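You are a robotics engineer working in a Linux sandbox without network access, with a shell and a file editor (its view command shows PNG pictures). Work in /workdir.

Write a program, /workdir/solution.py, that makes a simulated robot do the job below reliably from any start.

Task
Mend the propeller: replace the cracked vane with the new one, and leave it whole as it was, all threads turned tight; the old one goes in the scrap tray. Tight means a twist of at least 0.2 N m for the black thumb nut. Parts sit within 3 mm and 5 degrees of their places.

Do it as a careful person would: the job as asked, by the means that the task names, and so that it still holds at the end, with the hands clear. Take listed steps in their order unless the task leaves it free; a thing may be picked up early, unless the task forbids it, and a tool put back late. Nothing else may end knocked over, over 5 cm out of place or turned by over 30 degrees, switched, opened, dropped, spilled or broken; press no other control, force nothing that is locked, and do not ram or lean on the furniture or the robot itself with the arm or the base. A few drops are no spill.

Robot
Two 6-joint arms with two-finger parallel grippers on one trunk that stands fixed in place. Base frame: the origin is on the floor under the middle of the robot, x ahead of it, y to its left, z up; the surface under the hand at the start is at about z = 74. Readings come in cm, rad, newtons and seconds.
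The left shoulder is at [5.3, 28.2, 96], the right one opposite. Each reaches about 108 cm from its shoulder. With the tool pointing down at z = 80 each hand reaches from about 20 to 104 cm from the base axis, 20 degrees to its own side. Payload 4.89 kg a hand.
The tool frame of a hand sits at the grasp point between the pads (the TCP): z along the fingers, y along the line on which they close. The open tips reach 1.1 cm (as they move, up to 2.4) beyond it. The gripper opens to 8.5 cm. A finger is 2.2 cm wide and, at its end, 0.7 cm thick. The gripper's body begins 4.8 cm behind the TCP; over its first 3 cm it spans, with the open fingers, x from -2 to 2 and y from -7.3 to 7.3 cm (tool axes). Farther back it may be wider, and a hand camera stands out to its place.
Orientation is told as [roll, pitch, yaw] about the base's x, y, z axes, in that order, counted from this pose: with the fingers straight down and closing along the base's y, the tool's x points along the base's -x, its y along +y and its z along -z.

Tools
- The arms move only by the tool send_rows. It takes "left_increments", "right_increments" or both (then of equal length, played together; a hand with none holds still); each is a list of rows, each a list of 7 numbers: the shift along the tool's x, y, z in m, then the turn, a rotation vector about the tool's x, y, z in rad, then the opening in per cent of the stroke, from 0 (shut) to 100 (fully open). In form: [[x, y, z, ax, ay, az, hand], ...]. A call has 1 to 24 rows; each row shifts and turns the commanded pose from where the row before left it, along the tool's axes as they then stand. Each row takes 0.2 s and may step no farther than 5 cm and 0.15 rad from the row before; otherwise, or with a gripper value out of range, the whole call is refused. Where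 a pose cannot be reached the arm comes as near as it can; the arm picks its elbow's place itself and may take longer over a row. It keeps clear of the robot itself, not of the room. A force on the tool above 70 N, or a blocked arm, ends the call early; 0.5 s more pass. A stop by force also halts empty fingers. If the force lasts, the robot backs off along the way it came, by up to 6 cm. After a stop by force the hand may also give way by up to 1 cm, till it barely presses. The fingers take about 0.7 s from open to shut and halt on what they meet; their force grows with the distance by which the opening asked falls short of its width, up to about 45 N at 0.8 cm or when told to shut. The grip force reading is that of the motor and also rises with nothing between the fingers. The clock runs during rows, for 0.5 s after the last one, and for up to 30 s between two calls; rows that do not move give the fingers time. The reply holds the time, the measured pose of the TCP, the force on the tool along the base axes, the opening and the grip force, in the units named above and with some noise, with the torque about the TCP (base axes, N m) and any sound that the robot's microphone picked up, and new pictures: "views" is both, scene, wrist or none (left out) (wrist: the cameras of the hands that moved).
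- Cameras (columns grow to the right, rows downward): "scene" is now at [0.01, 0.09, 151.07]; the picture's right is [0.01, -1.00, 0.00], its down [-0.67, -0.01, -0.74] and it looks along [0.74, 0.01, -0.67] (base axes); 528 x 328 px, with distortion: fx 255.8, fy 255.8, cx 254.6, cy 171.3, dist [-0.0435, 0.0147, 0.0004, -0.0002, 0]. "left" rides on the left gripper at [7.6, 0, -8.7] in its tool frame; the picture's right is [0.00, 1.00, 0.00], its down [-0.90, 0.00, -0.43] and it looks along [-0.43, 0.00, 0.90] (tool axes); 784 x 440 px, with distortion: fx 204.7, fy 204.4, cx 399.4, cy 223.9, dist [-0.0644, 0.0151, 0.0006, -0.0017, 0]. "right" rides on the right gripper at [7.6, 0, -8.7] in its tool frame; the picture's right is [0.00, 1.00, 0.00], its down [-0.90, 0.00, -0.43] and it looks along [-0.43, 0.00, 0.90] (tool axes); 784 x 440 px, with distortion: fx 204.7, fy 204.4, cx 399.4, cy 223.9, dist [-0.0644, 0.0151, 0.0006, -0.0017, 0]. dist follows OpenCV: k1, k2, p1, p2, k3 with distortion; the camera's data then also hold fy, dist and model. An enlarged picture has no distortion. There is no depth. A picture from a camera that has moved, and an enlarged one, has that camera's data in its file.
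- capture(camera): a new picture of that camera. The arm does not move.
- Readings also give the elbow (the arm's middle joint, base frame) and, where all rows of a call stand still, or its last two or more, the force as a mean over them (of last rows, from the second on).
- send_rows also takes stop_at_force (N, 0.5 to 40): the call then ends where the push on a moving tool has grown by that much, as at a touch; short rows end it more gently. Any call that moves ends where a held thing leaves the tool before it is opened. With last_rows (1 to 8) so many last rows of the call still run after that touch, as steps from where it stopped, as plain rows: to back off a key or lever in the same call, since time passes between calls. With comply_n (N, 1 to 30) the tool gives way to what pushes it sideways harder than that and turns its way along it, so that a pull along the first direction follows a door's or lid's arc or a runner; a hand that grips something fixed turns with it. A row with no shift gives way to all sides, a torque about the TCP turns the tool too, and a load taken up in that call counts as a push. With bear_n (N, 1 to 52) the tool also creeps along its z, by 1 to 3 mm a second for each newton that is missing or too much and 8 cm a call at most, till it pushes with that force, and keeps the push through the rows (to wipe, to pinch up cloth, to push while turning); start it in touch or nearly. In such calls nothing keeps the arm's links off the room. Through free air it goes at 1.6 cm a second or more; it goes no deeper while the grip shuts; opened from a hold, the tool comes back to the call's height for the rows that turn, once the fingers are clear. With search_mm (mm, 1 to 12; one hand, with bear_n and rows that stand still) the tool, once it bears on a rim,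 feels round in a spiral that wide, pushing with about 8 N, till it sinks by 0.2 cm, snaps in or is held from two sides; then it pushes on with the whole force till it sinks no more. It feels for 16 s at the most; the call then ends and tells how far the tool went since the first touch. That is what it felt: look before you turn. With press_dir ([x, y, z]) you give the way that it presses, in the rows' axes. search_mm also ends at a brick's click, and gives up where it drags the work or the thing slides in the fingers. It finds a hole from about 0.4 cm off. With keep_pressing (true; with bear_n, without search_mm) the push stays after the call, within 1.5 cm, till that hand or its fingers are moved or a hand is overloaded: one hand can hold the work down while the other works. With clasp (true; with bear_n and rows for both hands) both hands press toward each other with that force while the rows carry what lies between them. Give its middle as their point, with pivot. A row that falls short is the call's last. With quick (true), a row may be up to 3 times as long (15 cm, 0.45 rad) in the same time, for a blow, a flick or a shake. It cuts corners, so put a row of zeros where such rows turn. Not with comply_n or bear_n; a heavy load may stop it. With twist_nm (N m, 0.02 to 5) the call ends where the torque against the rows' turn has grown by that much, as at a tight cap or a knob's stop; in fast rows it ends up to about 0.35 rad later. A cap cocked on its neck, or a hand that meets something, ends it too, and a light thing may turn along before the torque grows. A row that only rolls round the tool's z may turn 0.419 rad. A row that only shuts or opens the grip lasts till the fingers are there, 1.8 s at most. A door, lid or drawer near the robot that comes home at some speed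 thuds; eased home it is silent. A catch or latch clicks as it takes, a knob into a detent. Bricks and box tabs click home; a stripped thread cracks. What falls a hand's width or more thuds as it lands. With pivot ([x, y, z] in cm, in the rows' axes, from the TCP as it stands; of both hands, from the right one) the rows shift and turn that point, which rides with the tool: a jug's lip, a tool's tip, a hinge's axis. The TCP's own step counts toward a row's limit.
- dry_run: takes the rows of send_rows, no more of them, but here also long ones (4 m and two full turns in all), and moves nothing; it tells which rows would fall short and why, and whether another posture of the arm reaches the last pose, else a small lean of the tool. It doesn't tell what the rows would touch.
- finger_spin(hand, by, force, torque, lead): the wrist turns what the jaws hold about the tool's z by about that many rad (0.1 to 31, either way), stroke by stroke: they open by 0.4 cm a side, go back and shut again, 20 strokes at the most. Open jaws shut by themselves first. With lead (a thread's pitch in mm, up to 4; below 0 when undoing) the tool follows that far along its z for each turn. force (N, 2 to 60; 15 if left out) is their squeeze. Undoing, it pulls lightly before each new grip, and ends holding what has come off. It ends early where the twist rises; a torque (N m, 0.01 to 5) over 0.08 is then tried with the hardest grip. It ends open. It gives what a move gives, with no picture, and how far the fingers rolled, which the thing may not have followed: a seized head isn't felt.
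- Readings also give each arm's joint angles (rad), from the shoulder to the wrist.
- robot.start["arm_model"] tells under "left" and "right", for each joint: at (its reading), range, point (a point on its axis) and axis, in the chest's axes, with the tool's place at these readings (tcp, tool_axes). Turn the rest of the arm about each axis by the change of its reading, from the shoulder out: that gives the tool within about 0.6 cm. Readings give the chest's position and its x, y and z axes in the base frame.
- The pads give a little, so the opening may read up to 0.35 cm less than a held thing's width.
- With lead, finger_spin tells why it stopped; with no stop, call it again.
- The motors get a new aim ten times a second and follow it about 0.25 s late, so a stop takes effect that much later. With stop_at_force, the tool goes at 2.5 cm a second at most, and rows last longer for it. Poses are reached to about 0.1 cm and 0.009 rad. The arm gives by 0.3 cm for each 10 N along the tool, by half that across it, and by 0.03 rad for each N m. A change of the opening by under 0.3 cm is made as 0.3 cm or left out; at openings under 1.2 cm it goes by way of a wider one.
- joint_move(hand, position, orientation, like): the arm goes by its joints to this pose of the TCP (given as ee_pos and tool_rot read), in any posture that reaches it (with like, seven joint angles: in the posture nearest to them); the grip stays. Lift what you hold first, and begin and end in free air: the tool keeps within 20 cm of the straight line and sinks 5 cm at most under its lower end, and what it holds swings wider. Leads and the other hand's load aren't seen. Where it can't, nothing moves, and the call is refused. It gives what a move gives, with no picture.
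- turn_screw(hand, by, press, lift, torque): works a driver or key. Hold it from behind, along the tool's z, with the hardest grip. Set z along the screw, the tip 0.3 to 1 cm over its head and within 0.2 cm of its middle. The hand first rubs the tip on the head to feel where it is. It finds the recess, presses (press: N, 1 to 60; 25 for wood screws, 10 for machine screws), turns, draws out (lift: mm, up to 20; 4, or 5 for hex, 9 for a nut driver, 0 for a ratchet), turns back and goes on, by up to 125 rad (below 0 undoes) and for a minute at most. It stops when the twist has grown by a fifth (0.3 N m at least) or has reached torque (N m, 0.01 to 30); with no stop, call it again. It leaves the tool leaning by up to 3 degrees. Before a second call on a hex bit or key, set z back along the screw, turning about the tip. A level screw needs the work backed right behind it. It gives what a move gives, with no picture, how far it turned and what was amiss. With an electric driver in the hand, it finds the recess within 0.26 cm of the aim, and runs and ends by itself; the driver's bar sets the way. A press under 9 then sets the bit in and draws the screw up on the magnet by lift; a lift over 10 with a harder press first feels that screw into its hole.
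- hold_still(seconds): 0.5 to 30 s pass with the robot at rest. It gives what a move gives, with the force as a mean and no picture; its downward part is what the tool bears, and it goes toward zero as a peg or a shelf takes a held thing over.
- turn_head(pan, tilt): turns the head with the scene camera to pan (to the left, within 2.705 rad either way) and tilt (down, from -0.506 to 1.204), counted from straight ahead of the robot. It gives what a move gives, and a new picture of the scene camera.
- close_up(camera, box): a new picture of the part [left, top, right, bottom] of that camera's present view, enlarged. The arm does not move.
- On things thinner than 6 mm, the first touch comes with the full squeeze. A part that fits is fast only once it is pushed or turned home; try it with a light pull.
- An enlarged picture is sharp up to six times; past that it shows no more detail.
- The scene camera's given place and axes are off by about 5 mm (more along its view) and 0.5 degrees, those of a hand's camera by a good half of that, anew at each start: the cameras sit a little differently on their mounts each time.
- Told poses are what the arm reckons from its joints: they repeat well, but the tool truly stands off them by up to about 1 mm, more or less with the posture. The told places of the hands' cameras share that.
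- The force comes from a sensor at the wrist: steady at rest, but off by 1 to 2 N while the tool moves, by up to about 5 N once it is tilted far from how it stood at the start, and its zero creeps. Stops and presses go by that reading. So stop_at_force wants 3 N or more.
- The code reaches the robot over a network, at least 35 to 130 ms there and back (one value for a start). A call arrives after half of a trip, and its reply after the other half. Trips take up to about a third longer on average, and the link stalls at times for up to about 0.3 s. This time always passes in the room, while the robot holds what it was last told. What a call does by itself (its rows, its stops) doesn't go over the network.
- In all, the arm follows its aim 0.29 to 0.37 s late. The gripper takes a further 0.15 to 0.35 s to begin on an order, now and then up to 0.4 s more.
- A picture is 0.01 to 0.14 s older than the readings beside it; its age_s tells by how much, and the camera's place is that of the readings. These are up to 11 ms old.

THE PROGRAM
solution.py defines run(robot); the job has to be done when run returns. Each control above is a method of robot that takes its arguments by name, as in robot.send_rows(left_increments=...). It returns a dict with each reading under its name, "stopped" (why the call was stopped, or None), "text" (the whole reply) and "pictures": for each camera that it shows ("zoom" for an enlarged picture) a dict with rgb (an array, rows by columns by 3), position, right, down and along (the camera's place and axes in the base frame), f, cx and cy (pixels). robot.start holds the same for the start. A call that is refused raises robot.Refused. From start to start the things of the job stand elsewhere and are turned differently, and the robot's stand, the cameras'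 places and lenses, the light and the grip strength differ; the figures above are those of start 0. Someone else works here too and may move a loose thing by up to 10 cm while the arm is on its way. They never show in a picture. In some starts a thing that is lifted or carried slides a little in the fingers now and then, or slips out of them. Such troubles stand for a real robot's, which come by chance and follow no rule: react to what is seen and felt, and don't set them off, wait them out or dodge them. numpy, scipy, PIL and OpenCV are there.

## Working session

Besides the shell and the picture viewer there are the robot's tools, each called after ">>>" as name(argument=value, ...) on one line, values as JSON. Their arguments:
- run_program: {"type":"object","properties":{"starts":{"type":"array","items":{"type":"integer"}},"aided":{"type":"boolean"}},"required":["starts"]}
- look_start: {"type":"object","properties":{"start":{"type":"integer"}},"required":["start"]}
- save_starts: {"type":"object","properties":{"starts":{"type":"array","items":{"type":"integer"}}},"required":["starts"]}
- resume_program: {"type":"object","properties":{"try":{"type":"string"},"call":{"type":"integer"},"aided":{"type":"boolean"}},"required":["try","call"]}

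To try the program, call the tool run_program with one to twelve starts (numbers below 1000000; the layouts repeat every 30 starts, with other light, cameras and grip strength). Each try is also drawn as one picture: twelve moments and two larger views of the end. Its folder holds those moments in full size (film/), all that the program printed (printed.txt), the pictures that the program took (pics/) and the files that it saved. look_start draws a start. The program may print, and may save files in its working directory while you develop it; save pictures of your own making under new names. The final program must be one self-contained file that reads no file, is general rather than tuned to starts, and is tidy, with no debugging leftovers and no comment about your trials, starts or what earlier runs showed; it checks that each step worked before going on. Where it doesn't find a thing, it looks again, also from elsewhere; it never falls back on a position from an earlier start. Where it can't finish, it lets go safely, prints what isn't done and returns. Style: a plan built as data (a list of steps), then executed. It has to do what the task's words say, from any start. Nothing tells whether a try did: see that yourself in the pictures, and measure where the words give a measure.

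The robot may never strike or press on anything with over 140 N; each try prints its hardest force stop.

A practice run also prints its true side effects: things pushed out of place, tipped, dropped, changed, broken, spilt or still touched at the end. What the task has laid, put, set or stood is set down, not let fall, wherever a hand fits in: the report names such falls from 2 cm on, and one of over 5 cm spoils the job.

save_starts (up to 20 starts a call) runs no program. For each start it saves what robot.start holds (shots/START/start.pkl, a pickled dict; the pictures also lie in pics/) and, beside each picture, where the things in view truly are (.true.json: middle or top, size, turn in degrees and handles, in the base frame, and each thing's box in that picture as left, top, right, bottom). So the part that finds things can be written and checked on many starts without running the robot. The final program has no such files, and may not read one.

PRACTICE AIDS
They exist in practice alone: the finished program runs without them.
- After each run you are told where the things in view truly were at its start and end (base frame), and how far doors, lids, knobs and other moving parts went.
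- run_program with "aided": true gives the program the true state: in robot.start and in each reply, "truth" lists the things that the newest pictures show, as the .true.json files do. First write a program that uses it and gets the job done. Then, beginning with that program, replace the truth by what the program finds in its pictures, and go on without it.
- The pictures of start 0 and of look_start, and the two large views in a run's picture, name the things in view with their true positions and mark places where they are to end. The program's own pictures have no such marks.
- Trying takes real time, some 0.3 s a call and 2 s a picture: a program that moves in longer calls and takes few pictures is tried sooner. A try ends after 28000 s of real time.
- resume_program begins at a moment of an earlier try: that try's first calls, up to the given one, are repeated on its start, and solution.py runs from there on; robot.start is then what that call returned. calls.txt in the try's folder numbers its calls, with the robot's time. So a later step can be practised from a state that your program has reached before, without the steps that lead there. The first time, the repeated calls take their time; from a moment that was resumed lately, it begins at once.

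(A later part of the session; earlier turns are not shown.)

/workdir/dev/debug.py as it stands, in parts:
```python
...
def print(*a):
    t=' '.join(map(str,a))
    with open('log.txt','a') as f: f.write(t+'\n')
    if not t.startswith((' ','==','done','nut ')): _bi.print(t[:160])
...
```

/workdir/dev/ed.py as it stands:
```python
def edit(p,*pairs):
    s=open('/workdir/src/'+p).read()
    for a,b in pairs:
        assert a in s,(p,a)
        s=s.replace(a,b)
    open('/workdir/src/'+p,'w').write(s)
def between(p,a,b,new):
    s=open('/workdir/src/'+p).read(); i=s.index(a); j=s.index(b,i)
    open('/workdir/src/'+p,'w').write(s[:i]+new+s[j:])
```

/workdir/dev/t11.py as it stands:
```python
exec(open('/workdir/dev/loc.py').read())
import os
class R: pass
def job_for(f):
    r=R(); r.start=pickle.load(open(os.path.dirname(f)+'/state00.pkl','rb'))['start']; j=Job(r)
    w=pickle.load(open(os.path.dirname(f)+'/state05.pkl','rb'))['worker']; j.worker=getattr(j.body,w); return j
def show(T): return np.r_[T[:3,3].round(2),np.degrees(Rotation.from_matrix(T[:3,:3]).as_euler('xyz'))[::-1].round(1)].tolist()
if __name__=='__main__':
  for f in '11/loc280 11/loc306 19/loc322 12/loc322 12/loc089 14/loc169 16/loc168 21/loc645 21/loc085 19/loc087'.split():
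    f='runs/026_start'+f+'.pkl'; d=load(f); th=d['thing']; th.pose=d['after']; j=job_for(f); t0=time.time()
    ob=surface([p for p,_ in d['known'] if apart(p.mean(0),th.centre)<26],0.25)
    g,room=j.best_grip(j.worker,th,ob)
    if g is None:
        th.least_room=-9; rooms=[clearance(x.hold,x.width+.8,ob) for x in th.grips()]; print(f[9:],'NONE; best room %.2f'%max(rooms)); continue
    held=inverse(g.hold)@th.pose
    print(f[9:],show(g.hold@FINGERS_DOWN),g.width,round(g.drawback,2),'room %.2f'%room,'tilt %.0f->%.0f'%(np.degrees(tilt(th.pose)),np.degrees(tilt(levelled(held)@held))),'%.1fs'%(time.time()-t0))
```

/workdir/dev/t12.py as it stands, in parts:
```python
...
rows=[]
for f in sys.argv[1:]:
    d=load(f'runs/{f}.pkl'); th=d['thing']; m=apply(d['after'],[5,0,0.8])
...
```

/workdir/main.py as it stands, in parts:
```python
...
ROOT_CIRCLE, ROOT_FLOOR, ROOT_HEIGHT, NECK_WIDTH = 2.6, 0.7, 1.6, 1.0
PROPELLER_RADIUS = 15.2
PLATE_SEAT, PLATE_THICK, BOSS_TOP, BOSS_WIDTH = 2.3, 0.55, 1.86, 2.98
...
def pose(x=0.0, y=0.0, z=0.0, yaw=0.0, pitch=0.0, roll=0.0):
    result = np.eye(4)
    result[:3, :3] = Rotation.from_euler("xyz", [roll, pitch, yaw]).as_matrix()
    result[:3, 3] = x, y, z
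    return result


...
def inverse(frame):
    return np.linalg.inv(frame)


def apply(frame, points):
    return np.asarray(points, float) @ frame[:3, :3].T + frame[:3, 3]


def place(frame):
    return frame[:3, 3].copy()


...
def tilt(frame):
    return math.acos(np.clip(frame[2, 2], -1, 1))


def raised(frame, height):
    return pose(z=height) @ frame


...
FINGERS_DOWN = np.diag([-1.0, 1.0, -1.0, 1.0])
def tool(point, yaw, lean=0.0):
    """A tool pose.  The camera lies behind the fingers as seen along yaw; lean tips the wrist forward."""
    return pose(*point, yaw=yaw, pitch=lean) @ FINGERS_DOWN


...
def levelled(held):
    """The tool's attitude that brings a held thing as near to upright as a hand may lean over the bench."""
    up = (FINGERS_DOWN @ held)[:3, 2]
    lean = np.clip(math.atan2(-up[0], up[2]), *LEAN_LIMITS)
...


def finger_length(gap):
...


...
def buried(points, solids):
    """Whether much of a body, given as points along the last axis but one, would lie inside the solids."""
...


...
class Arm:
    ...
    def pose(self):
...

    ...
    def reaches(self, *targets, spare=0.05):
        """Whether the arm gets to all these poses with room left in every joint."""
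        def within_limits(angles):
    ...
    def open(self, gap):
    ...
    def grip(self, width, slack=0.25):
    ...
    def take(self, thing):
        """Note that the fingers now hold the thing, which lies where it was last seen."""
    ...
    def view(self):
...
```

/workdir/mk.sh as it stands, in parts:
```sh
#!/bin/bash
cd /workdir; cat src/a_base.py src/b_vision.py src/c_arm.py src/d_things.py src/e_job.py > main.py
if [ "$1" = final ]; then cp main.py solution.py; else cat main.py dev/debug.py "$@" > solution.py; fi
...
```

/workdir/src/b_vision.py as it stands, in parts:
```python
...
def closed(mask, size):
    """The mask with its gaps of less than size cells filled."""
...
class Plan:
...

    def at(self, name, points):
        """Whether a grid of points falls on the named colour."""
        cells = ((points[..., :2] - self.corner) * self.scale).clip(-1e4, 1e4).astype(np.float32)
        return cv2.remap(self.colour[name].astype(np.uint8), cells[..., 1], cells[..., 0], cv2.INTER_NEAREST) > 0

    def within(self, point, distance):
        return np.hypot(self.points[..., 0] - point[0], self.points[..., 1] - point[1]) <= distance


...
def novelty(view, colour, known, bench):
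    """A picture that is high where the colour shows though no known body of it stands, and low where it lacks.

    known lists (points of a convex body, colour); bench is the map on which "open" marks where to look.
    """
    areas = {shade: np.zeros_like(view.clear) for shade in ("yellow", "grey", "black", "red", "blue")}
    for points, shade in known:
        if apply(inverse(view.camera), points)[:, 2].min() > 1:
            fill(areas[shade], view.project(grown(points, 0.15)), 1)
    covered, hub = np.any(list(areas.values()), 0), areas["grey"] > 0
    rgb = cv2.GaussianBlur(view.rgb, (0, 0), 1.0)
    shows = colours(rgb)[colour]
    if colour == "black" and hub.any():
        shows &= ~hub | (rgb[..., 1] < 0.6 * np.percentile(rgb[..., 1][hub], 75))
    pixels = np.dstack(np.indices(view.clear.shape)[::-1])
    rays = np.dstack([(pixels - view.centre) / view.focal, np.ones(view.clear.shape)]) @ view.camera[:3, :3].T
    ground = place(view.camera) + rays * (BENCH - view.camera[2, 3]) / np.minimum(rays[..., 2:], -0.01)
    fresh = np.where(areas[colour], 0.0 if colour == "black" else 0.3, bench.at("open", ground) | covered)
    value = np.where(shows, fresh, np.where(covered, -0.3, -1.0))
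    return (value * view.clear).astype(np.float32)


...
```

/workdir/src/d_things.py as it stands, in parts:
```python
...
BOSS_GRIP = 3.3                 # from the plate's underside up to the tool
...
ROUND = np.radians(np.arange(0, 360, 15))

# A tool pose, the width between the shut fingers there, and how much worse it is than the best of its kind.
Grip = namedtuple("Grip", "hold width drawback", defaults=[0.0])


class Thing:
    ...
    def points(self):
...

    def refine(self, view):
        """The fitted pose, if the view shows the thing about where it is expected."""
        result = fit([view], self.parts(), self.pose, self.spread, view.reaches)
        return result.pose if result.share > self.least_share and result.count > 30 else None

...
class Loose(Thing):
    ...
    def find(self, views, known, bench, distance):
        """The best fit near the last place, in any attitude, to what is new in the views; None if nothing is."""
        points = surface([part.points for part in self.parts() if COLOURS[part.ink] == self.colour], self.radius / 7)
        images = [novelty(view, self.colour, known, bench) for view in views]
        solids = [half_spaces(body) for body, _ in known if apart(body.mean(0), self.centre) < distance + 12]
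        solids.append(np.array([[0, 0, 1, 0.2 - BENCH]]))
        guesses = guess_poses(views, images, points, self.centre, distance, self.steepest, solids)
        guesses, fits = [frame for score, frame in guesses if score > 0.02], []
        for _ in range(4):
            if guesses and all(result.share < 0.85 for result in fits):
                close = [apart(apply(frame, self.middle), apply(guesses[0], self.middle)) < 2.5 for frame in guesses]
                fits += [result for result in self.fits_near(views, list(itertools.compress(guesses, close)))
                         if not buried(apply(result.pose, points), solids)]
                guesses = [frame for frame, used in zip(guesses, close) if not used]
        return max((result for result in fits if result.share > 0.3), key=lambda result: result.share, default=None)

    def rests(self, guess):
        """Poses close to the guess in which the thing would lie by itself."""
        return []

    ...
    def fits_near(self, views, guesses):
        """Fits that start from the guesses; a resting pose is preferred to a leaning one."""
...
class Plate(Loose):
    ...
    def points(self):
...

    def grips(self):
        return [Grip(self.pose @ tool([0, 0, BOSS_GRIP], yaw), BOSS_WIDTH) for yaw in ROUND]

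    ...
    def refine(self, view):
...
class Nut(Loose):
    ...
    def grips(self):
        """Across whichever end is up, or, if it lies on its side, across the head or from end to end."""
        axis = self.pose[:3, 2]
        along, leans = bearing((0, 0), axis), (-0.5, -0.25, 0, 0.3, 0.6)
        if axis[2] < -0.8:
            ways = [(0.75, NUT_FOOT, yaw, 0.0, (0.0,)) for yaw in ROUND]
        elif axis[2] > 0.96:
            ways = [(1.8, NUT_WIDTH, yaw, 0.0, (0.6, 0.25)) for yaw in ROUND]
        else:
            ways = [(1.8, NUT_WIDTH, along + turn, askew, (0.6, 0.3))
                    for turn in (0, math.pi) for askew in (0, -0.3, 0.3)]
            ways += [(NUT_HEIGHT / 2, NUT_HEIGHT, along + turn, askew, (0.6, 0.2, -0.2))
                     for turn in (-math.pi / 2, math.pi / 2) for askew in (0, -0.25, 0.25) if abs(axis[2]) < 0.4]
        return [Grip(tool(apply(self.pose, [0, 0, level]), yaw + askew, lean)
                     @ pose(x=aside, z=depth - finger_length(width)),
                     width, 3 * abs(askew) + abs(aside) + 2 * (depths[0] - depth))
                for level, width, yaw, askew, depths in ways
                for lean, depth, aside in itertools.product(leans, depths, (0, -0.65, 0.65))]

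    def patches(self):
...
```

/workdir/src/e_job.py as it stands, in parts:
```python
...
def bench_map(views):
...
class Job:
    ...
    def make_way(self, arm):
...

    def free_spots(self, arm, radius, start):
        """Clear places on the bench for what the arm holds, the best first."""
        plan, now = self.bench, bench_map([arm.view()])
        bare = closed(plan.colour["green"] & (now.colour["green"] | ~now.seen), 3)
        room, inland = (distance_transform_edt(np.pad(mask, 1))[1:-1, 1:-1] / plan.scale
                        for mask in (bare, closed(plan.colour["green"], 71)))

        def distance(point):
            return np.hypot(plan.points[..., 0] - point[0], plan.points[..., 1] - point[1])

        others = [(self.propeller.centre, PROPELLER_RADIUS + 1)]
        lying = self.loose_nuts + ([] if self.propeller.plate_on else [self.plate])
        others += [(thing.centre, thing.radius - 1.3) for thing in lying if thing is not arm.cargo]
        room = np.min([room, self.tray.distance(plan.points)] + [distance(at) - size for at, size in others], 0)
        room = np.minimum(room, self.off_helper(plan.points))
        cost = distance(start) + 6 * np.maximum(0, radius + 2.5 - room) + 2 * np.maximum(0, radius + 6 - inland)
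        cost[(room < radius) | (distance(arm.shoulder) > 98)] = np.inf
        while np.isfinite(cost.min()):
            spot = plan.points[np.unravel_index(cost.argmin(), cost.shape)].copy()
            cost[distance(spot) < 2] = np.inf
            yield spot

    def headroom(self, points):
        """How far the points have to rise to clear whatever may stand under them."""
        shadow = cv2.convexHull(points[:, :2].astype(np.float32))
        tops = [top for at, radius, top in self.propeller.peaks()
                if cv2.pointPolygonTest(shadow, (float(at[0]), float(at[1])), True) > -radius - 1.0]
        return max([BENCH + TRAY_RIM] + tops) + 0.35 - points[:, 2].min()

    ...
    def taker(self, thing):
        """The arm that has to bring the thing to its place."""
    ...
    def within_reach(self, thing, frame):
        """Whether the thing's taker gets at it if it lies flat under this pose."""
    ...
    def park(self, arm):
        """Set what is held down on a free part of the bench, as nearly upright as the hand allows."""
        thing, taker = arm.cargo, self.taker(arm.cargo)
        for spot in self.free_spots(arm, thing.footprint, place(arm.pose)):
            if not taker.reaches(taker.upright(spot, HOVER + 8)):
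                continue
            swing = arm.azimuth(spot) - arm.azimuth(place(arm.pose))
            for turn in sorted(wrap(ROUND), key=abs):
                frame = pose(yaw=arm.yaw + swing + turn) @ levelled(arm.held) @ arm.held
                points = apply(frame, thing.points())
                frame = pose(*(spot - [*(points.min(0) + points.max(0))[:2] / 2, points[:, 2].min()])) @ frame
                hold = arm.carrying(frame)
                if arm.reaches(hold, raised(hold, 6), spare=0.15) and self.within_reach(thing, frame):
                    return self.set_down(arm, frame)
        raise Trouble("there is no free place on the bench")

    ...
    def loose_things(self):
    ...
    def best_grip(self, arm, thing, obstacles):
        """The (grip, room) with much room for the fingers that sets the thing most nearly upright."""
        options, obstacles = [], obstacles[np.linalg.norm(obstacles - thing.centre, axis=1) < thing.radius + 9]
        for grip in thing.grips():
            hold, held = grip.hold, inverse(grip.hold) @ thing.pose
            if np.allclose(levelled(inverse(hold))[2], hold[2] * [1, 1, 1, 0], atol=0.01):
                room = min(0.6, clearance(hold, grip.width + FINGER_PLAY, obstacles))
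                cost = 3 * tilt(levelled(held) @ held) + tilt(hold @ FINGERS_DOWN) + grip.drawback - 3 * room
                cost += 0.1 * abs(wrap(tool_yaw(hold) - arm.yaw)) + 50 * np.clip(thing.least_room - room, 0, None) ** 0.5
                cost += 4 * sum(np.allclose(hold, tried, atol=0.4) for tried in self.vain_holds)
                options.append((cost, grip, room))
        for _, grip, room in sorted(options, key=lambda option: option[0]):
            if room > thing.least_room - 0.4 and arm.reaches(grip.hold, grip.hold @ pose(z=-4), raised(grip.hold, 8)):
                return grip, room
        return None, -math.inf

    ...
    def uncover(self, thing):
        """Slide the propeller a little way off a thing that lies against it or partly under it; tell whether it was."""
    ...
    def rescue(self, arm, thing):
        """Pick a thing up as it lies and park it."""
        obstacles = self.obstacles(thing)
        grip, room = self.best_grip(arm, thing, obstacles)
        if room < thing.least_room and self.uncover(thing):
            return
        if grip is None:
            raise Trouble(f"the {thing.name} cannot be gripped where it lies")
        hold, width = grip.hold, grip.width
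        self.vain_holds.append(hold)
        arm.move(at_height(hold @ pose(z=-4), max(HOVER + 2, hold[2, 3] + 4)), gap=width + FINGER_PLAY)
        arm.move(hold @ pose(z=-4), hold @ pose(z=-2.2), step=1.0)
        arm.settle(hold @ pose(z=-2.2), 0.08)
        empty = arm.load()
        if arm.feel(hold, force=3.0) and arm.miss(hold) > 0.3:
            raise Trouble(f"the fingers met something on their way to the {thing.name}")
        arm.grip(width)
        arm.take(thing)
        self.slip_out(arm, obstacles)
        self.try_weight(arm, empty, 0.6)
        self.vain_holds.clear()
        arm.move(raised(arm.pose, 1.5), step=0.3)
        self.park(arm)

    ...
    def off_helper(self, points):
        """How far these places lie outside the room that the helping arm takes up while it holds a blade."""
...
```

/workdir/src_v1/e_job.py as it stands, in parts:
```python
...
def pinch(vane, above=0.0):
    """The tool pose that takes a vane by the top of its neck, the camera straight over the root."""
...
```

View /tmp/m.png

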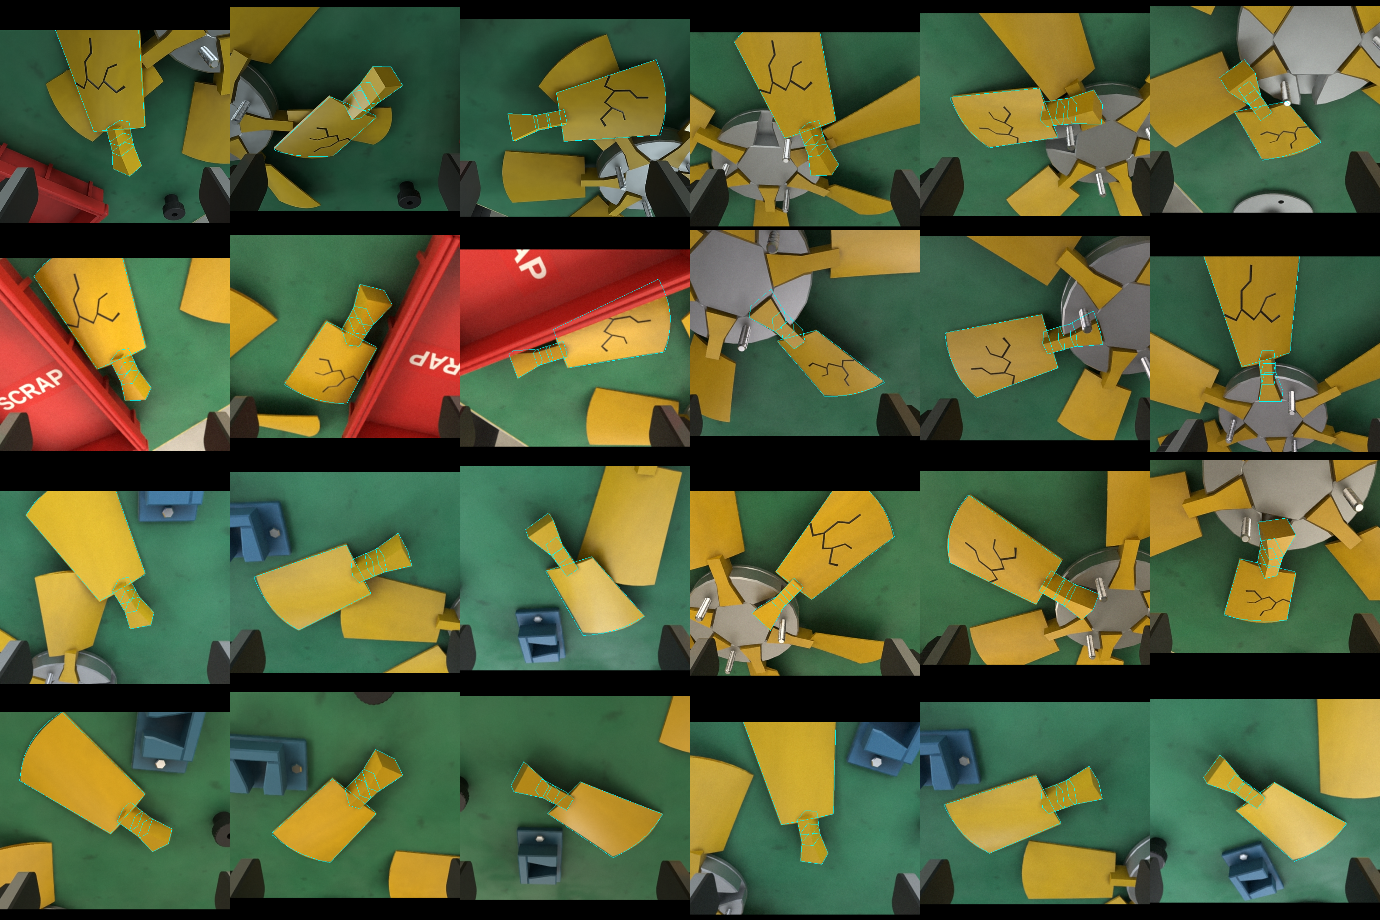

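```bash
cd /workdir; cat > /tmp/e.py <<'E'
exec(open('dev/ed.py').read())
edit('d_things.py',
('''# A tool pose, the width between the shut fingers there, and how much worse it is than the best of its kind.
Grip = namedtuple("Grip", "hold width drawback", defaults=[0.0])
''','''# The tool comes to hold; in shutting to width, the fingers turn the thing as if the tool had come to square.
# drawback tells how much worse the grip is than the best of its kind.
Grip = namedtuple("Grip", "hold square width drawback")
'''),
('''        return [Grip(self.pose @ tool([0, 0, BOSS_GRIP], yaw), BOSS_WIDTH) for yaw in ROUND]''',
'''        holds = [self.pose @ tool([0, 0, BOSS_GRIP], yaw, lean) for yaw in ROUND for lean in (0, -0.25, 0.25)]
        return [Grip(hold, hold, BOSS_WIDTH, 3 * tilt(inverse(self.pose) @ hold @ FINGERS_DOWN)) for hold in holds]'''),
('''        return [Grip(tool(apply(self.pose, [0, 0, level]), yaw + askew, lean)
                     @ pose(x=aside, z=depth - finger_length(width)),
                     width, 3 * abs(askew) + abs(aside) + 2 * (depths[0] - depth))
                for level, width, yaw, askew, depths in ways
                for lean, depth, aside in itertools.product(leans, depths, (0, -0.65, 0.65))]
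''','''        grips = []
        for (level, width, yaw, askew, depths), lean, aside in itertools.product(ways, leans, (0, -0.65, 0.65)):
            for depth in depths:
                hold, square = (tool(apply(self.pose, [0, 0, level]), yaw + turn, lean)
                                @ pose(x=aside, z=depth - finger_length(width)) for turn in (askew, 0))
                grips.append(Grip(hold, square, width, 3 * abs(askew) + abs(aside) + 2 * (depths[0] - depth)))
        return grips
'''),
('''        guesses, fits = [frame for score, frame in guesses if score > 0.02], []
''','''        guesses, fits = [frame for score, frame in guesses if score > 0.02], self.fits_near(views, [self.pose])
'''),
('''                fits += [result for result in self.fits_near(views, list(itertools.compress(guesses, close)))
                         if not buried(apply(result.pose, points), solids)]
''','''                fits += self.fits_near(views, list(itertools.compress(guesses, close)))
'''),
('''            if guesses and all(result.share < 0.85 for result in fits):
''','''            fits = [result for result in fits if not buried(apply(result.pose, points), solids)]
            if guesses and all(result.share < 0.85 for result in fits):
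'''),
('''        return max((result for result in fits if result.share > 0.3), key=lambda result: result.share, default=None)
''','''        fits = [result for result in fits if result.share > 0.3 and not buried(apply(result.pose, points), solids)]
        return max(fits, key=lambda result: result.share, default=None)
'''),
('''    def rests(self, guess):
        """Poses close''','''    def claims(self):
        """The discs of bench, (middle, radius), that have to be free where it is parked."""
        return [(self.middle, self.footprint)]

    def rests(self, guess):
        """Poses close'''))
between('d_things.py','''    def grips(self):
        """By the neck''','''    def refine(self, view):
        level''','''    def claims(self):
        return [((1.5, 0, 0), 3.2), ((6, 0, 0), 3.2), ((10, 0, 0), 3.9)]

    def grips(self):
        """By the neck, leaning either way, or by the root's flat faces if it lies on its edge."""
        ways = [(pinch(pose()), NECK_WIDTH, 0.0)]
        ways += [(tool([1.45 - 0.7 * math.tan(lean), 0, 0.9], 0, lean) @ pose(x=-1.1, z=-2.47), NECK_WIDTH + 0.15, 0.5)
                 for lean in (0, -0.25, -0.5)]
        ways += [(tool([3.35, 0, 1.0], 0, lean) @ pose(x=1.1, z=-2.47), NECK_WIDTH + 0.1, 0.5) for lean in (0.2, 0.6)]
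        ways += [(pose(2.2, 0, ROOT_HEIGHT / 2, roll=side * math.pi / 2) @ tool([0, 0, 0], 0, lean) @ pose(z=-2.0),
                  ROOT_HEIGHT, 0.5) for side in (-1, 1) for lean in (-0.3, 0, 0.3)]
        grips, neck = [], pose(z=1.2)
        for (local, width, drawback), askew, turn in itertools.product(ways, (0, -0.2, 0.2, -0.4, 0.4), (0, math.pi)):
            hold, square = (self.pose @ neck @ pose(roll=roll) @ inverse(neck) @ local @ pose(yaw=turn)
                            for roll in (askew, 0))
            grips.append(Grip(hold, square, width, drawback + 4 * abs(askew)))
        return grips

''')
edit('b_vision.py',('''    def at(self, name, points):
        """Whether a grid of points falls on the named colour."""
        cells = ((points[..., :2] - self.corner) * self.scale).clip(-1e4, 1e4).astype(np.float32)
        return cv2.remap(self.colour[name].astype(np.uint8), cells[..., 1], cells[..., 0], cv2.INTER_NEAREST) > 0
''','''    def at(self, layer, points):
        """The values of one of the map's layers at these points; those of its border beyond it."""
        cells = np.round((points[..., :2] - self.corner) * self.scale).clip(0, np.array(layer.shape) - 1).astype(int)
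        return layer[cells[..., 0], cells[..., 1]]
'''),('bench.at("open", ground)','bench.at(bench.colour["open"], ground)'))
between('e_job.py','    def free_spots(self, arm, radius, start):','    def headroom(','''    def room_on_bench(self, arm):
        """A layer of the bench's map that tells how far each place is from anything but what the arm holds."""
        plan, now = self.bench, bench_map([arm.view()])
        others = [(self.propeller.centre, PROPELLER_RADIUS + 1)]
        others += [(apply(thing.pose, middle), radius - 1.0) for thing in self.loose_things()
                   if thing is not arm.cargo for middle, radius in thing.claims()]
        bare = plan.depth(closed(plan.colour["green"] & (now.colour["green"] | ~now.seen), 3))
        rooms = [self.tray.distance(plan.points), self.off_helper(plan.points)]
        return functools.reduce(np.minimum, rooms + [plan.distance(at) - size for at, size in others], bare)

    def free_spots(self, arm, room):
        """Places on the bench for what the arm holds, the roomy and near ones first."""
        plan, radius = self.bench, arm.cargo.footprint
        inland = plan.depth(closed(plan.colour["green"], 71))
        cost = plan.distance(place(arm.pose)) + 6 * np.maximum(0, radius + 2.5 - room)
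        cost += 2 * np.maximum(0, radius + 6 - inland)
        cost[(room < min(size for _, size in arm.cargo.claims())) | (plan.distance(arm.shoulder) > 98)] = np.inf
        while np.isfinite(cost.min()):
            spot = plan.points[np.unravel_index(cost.argmin(), cost.shape)].copy()
            cost[plan.within(spot, 2)] = np.inf
            yield spot

''')
edit('b_vision.py',('''    def within(self, point, distance):
        return np.hypot(self.points[..., 0] - point[0], self.points[..., 1] - point[1]) <= distance
''','''    def distance(self, point):
        return np.hypot(self.points[..., 0] - point[0], self.points[..., 1] - point[1])

    def within(self, point, distance):
        return self.distance(point) <= distance

    def depth(self, mask):
        """How far each place lies inside the mask."""
        return distance_transform_edt(np.pad(mask, 1))[1:-1, 1:-1] / self.scale
'''))
edit('e_job.py',
('''        thing, taker = arm.cargo, self.taker(arm.cargo)
        for spot in self.free_spots(arm, thing.footprint, place(arm.pose)):
''','''        thing, taker, room = arm.cargo, self.taker(arm.cargo), self.room_on_bench(arm)
        for spot in self.free_spots(arm, room):
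'''),
('''                if arm.reaches(hold, raised(hold, 6), spare=0.15) and self.within_reach(thing, frame):
''','''                if (all(self.bench.at(room, apply(frame, middle)) > size - 0.3 for middle, size in thing.claims())
                        and arm.reaches(hold, raised(hold, 6), spare=0.15) and self.within_reach(thing, frame)):
'''),
('''            hold, held = grip.hold, inverse(grip.hold) @ thing.pose
''','''            hold, held = grip.hold, inverse(grip.square) @ thing.pose
'''),
('''        grip, room = self.best_grip(arm, thing, obstacles)
        if room < thing.least_room and self.uncover(thing):
''','''        grip, room = self.best_grip(arm, thing, obstacles)
        if room < thing.least_room:
            arm, (grip, room) = max(((able, self.best_grip(able, thing, obstacles)) for able in self.arms),
                                    key=lambda choice: choice[1][1])
        if room < thing.least_room and self.uncover(thing):
'''),
('''        self.vain_holds.append(hold)
''','''        self.vain_holds.append(hold)
        self.make_way(arm)
'''),
('''        arm.grip(width)
        arm.take(thing)
''','''        arm.grip(width)
        thing.pose = hold @ inverse(grip.square) @ thing.pose
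        arm.take(thing)
'''))
E
python /tmp/e.py; ./mk.sh; python - <<'E'
s=open('/workdir/dev/t11.py').read()
s=s.replace("for f in '11/loc280 11/loc306 19/loc322 12/loc322 12/loc089 14/loc169 16/loc168 21/loc645 21/loc085 19/loc087'.split():","for f in sys.argv[1:]:").replace("f='runs/026_start'+f+'.pkl'","f='runs/'+f+'.pkl'")
s=s.replace("    g,room=j.best_grip(j.worker,th,ob)\n","    for arm in j.arms:\n      g,room=j.best_grip(arm,th,ob)\n")
i=s.index("    if g is None:")
s=s[:i]+'''      if g is None: print(f[9:],arm.side,'NONE'); continue
      held=inverse(g.square)@th.pose
      print(f[9:],arm.side,show(g.hold@FINGERS_DOWN),g.width,round(g.drawback,2),'room %.2f'%room,'tilt %.0f->%.0f'%(np.degrees(tilt(th.pose)),np.degrees(tilt(levelled(held)@held))),'%.1fs'%(time.time()-t0))
'''
open('/workdir/dev/t11.py','w').write(s)
E
python dev/t11.py 027_start11/loc378 027_start12/loc401 027_start14/loc469 027_start16/loc613 027_start21/loc427 027_start23/loc530 $(ls runs/027_start23/loc*.pkl | tail -1 | sed 's/runs.//; s/.pkl//') 027_start21/loc453
```

```text
start11/loc378.pkl right [76.87, 18.02, 78.91, -51.8, -4.5, 24.9] 1.6 2.1 room 0.60 tilt 43->56 1.1s
start11/loc378.pkl left [78.34, 19.32, 79.61, -35.2, -16.1, -19.3] 1.15 2.1 room 0.56 tilt 43->0 1.3s
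start12/loc401.pkl right [78.87, 1.48, 79.52, -86.5, 40.9, 2.2] 1.0 1.6 room -0.30 tilt 27->0 1.0s
start12/loc401.pkl left [78.85, 2.01, 79.62, -87.0, 29.4, 1.9] 1.1 2.1 room -0.42 tilt 27->0 1.2s
start14/loc469.pkl right NONE
start14/loc469.pkl left [72.37, 30.31, 77.9, -23.3, 29.5, 1.7] 1.0 1.6 room -0.42 tilt 22->0 1.5s
start16/loc613.pkl right [84.05, -1.37, 78.42, -90.7, 25.9, -3.1] 1.0 0.0 room -0.05 tilt 4->0 0.9s
start16/loc613.pkl left [83.55, -0.84, 78.36, -87.7, 14.3, 8.9] 1.1 1.3 room -0.36 tilt 4->0 1.4s
start21/loc427.pkl right [84.0, -29.77, 77.77, -56.0, -24.6, -16.9] 1.15 0.5 room 0.57 tilt 16->0 0.9s
start21/loc427.pkl left NONE
start23/loc530.pkl right [77.7, -9.87, 78.94, -152.7, 36.3, -25.9] 1.0 0.0 room 0.37 tilt 26->0 0.9s
start23/loc530.pkl left [77.38, -9.51, 79.07, -147.5, 37.8, -12.2] 1.0 0.8 room 0.60 tilt 26->0 1.1s
start23/loc847.pkl right [77.35, -21.88, 77.76, -28.1, -6.9, -21.2] 1.15 0.5 room 0.60 tilt 22->0 0.4s
start23/loc847.pkl left [76.97, -21.62, 77.84, -22.7, -20.2, -22.5] 1.15 0.5 room 0.60 tilt 22->0 0.4s
start21/loc453.pkl right [84.75, -30.21, 77.74, -59.7, -6.7, -21.8] 1.15 0.5 room 0.60 tilt 23->0 0.5s
start21/loc453.pkl left NONE
```

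```bash
cd /workdir && ls && wc -l src/*.py && cat mk.sh && cat src/a_base.py
```

```text
dev
main.py
mk.sh
pics
runs
shots
solution.py
src
src_v1
src_v2
start0
   268 src/a_base.py
   336 src/b_vision.py
   281 src/c_arm.py
   315 src/d_things.py
  1014 src/e_job.py
  2214 total
#!/bin/bash
cd /workdir; cat src/a_base.py src/b_vision.py src/c_arm.py src/d_things.py src/e_job.py > main.py
if [ "$1" = final ]; then cp main.py solution.py; else cat main.py dev/debug.py "$@" > solution.py; fi
python -c "import ast;ast.parse(open('solution.py').read())"; python -m pyflakes main.py 2>/dev/null
"""Mend the propeller: swap its cracked vane for the new one and screw it together again.

Lengths are in cm and angles in rad.  A pose is a 4 x 4 matrix in the base frame.
"""
import functools
import itertools
import math
from collections import namedtuple

import cv2
import numpy as np
from scipy.ndimage import distance_transform_edt, gaussian_filter1d
from scipy.optimize import least_squares
from scipy.spatial import ConvexHull, Delaunay, cKDTree
from scipy.spatial.transform import Rotation

# ------------------------------------------------------------------ dimensions

BENCH = 74.0
HUB_RADIUS, HUB_TOP = 5.18, 2.2
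STUD_CIRCLE, STUD_TOP, STUD_WIDTH = 3.8, 4.6, 0.66
ROOT_CIRCLE, ROOT_FLOOR, ROOT_HEIGHT, NECK_WIDTH = 2.6, 0.7, 1.6, 1.0
PROPELLER_RADIUS = 15.2
PLATE_SEAT, PLATE_THICK, BOSS_TOP, BOSS_WIDTH = 2.3, 0.55, 1.86, 2.98
NUT_SEAT, NUT_HEIGHT, NUT_WIDTH, NUT_FOOT = 2.89, 2.24, 2.44, 1.62
THREAD_PITCH, THREAD_LENGTH = 0.1, 0.63
TRAY_LENGTH, TRAY_WIDTH, TRAY_RIM, TRAY_FLOOR = 19.0, 13.0, 3.5, 0.4
FULL_GAP = 8.53
LEAN_LIMITS, SIDE_LIMIT = (-0.55, 0.87), 0.6
SIXTH = math.pi / 3
UP = np.array([0.0, 0.0, 1.0])


class Trouble(Exception):
    """A step could not be done."""


class Lost(Trouble):
    """The held thing has left the fingers, or was never caught."""


# -------------------------------------------------------------------- geometry

def turned(vector):
    return Rotation.from_rotvec(vector).as_matrix()


def pose(x=0.0, y=0.0, z=0.0, yaw=0.0, pitch=0.0, roll=0.0):
    result = np.eye(4)
    result[:3, :3] = Rotation.from_euler("xyz", [roll, pitch, yaw]).as_matrix()
    result[:3, 3] = x, y, z
    return result


def twist(six):
    """The pose made of a shift and a rotation vector."""
    result = np.eye(4)
    result[:3, :3] = turned(six[3:])
    result[:3, 3] = six[:3]
    return result


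def untwist(frame):
    return np.r_[frame[:3, 3], Rotation.from_matrix(frame[:3, :3]).as_rotvec()]


def inverse(frame):
    return np.linalg.inv(frame)


def apply(frame, points):
    return np.asarray(points, float) @ frame[:3, :3].T + frame[:3, 3]


def place(frame):
    return frame[:3, 3].copy()


def heading(frame):
    return math.atan2(frame[1, 0], frame[0, 0])


def tilt(frame):
    return math.acos(np.clip(frame[2, 2], -1, 1))


def raised(frame, height):
    return pose(z=height) @ frame


def at_height(frame, z):
    return raised(frame, z - frame[2, 3])


def wrap(angle):
    return (angle + math.pi) % (2 * math.pi) - math.pi


def bearing(start, end):
    return math.atan2(end[1] - start[1], end[0] - start[0])


def apart(a, b):
    """Distance in the plan view."""
    return math.hypot(a[0] - b[0], a[1] - b[1])


FINGERS_DOWN = np.diag([-1.0, 1.0, -1.0, 1.0])


def tool(point, yaw, lean=0.0):
    """A tool pose.  The camera lies behind the fingers as seen along yaw; lean tips the wrist forward."""
    return pose(*point, yaw=yaw, pitch=lean) @ FINGERS_DOWN


def tool_yaw(frame):
    return math.atan2(-frame[0, 1], frame[1, 1])


def levelled(held):
    """The tool's attitude that brings a held thing as near to upright as a hand may lean over the bench."""
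    up = (FINGERS_DOWN @ held)[:3, 2]
    lean = np.clip(math.atan2(-up[0], up[2]), *LEAN_LIMITS)
    side = np.clip(math.asin(np.clip(up[1], -1, 1)), -SIDE_LIMIT, SIDE_LIMIT)
    return pose(roll=side) @ pose(pitch=lean) @ FINGERS_DOWN


def finger_length(gap):
    return float(np.interp(gap, [0, 1.2, 2.4, 4, 7, FULL_GAP], [2.44, 2.48, 2.44, 2.28, 1.63, 1.16]))


# ---------------------------------------------------------------------- shapes

# A part is a convex body.  Its ink names the picture channel in which its outline shows;
# it is hidden by the parts of its own layer and above.
Part = namedtuple("Part", "points ink layer")


def ring(radius, z, count=40):
    angles = np.linspace(0, 2 * math.pi, count, endpoint=False)
    return np.c_[radius * np.cos(angles), radius * np.sin(angles), np.full(count, z)]


def box(xs, ys, zs):
    return np.array([[x, y, z] for x in xs for y in ys for z in zs], float)


def grown(points, margin):
    outward = points - points.mean(0)
    return points + margin * outward / np.linalg.norm(outward, axis=1, keepdims=True)


def cylinder(radius, bottom, top):
    return np.r_[ring(radius, bottom), ring(radius, top)]


def surface(bodies, spacing):
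    """Points spread over the faces of convex bodies."""
    points = []
    for body in bodies:
        for a, b, c in body[ConvexHull(body, qhull_options="QJ").simplices]:
            count = math.ceil(1.5 * max(map(np.linalg.norm, (b - a, c - a, c - b))) / spacing)
            i, j = np.triu_indices(count + 1)
            points.append(a + np.outer(i / count, b - a) + np.outer(1 - j / count, c - a))
    points = np.concatenate(points)
    return points[np.unique(np.round(points / spacing), axis=0, return_index=True)[1]]


def half_spaces(body):
    return np.unique(ConvexHull(body, qhull_options="QJ").equations.round(3), axis=0)


def outside(points, faces):
    """About how far the points lie outside a convex body, given as half spaces; negative inside it."""
    return (points @ faces[:, :3].T + faces[:, 3]).max(-1)


def buried(points, solids):
    """Whether much of a body, given as points along the last axis but one, would lie inside the solids."""
    core = 0.6 * points + 0.4 * points.mean(-2, keepdims=True)
    return np.any([outside(core, faces) < 0 for faces in solids], 0).mean(-1) > 0.2


def moved(parts, frame):
    return [part._replace(points=apply(frame, part.points)) for part in parts]


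def blade_point(along, across):
    """A point of the blade's upper face; along runs from 0 to 1 and across from -1 to 1."""
    u = 3.82 + along * (8.0 + 0.65 * (1 - across ** 2))
    return [u, across * (1.8 + 1.09 * along), 0.9 + 0.05 * along + 1.07 * across]


def vane_parts(sunk=0.0):
    """The origin is under the back of the root and x runs to the tip; sunk is the root's hidden depth."""
    top, half = ROOT_HEIGHT, NECK_WIDTH / 2
    root = [[u, side * width, z] for u, width in ((0, 1.0), (2.0, half)) for side in (-1, 1) for z in (sunk, top)]
    face = np.array([blade_point(a, b) for a in (0, 1) for b in np.linspace(-1, 1, 7)])
    return [Part(np.array(root), "yellow", 2),
            Part(box((1.8, 2.9), (-half, half), (sunk, top)), "yellow", 2),
            Part(box((2.8, 4.14), (-half, half), (0, top)), "yellow", 2),
            Part(np.r_[face, face - 0.18 * UP], "blade", 1)]


def plate_parts(holes):
    """The origin is under the middle and x runs to the first hole."""
    parts = [Part(ring(HUB_RADIUS, PLATE_THICK - 0.1), "grey", 3),
             Part(cylinder(1.5, PLATE_THICK, BOSS_TOP), None, 4),
             Part(ring(0.695, BOSS_TOP), "black", 5)]
    if holes:
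        parts += [Part(apply(stud_pose(k), ring(0.345, PLATE_THICK, 16)), "hole", 4) for k in range(3)]
    return parts


def nut_parts():
    head = np.r_[ring(1.23, 1.33), ring(1.23, NUT_HEIGHT - 0.07), ring(1.16, NUT_HEIGHT)]
    return [Part(head, "black", 6), Part(cylinder(NUT_FOOT / 2, 0, 1.4), "black", 6),
            Part(ring(0.33, NUT_HEIGHT, 16), "bore", 7)]


def tray_parts():
    return [Part(box((-0.5, 0.5), (-0.5, 0.5), (0, 1)) * [TRAY_LENGTH, TRAY_WIDTH, TRAY_RIM], "red", 0)]


SAGGING = pose(x=2.4, z=0.78) @ pose(pitch=0.058, roll=-0.055) @ pose(x=-2.4, z=-0.75)
LYING = pose(z=0.6, pitch=0.105, roll=-0.37)
PINCH_LEAN = 0.4


def pinch(vane, above=0.0):
    """The tool pose that takes a vane by the top of its neck, the camera straight over the root."""
    return vane @ tool([3.35, 0, 1.0 + above], 0, PINCH_LEAN) @ pose(x=1.1, z=-2.47)


def slot_pose(k, loose=False):
    """Where vane k sits in the hub, whose x runs along the vane that is to be changed; a loose vane sags."""
    return pose(yaw=k * SIXTH) @ pose(x=ROOT_CIRCLE, z=ROOT_FLOOR) @ (SAGGING if loose else np.eye(4))


def stud_pose(k, z=0.0):
    return pose(yaw=2 * k * SIXTH) @ pose(x=STUD_CIRCLE, z=z)


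def hand_bodies(gap):
    """Convex bodies that cover a gripper, in its tool frame."""
    tip, half = finger_length(gap), gap / 2
    bodies = [box((-2.3, 2.3), (-4.2, 4.2), (-7.5, -4.9))]
    for side in (-1, 1):
        inner = side * (half - 0.04)
        bodies += [box((-1.14, 1.14), (inner, side * (half + 0.8)), (tip + 0.04, tip - 4)),
                   box((-0.9, 0.9), (inner, side * (half + 1.4)), (tip - 0.6, tip - 5)),
                   np.r_[box((-2, 2), (inner, side * (half + 3.0)), (tip - 3.9,)),
                         box((-2, 2), (side * 0.5, side * 7.6), (-6.5,))]]
    return bodies


@functools.lru_cache
def hand_solids(gap):
    return [(body, half_spaces(body)) for body in hand_bodies(gap)]


def clearance(frame, gap, obstacles):
    """The least room between a gripper at this pose and the bench or the obstacles' points."""
    local = apply(inverse(frame), obstacles[np.linalg.norm(obstacles - place(frame), axis=1) < 11])
    room = 1.0
    for body, faces in hand_solids(gap):
        room = min(room, outside(local, faces).min(initial=1.0), apply(frame, body)[:, 2].min() - BENCH)
    return room
```

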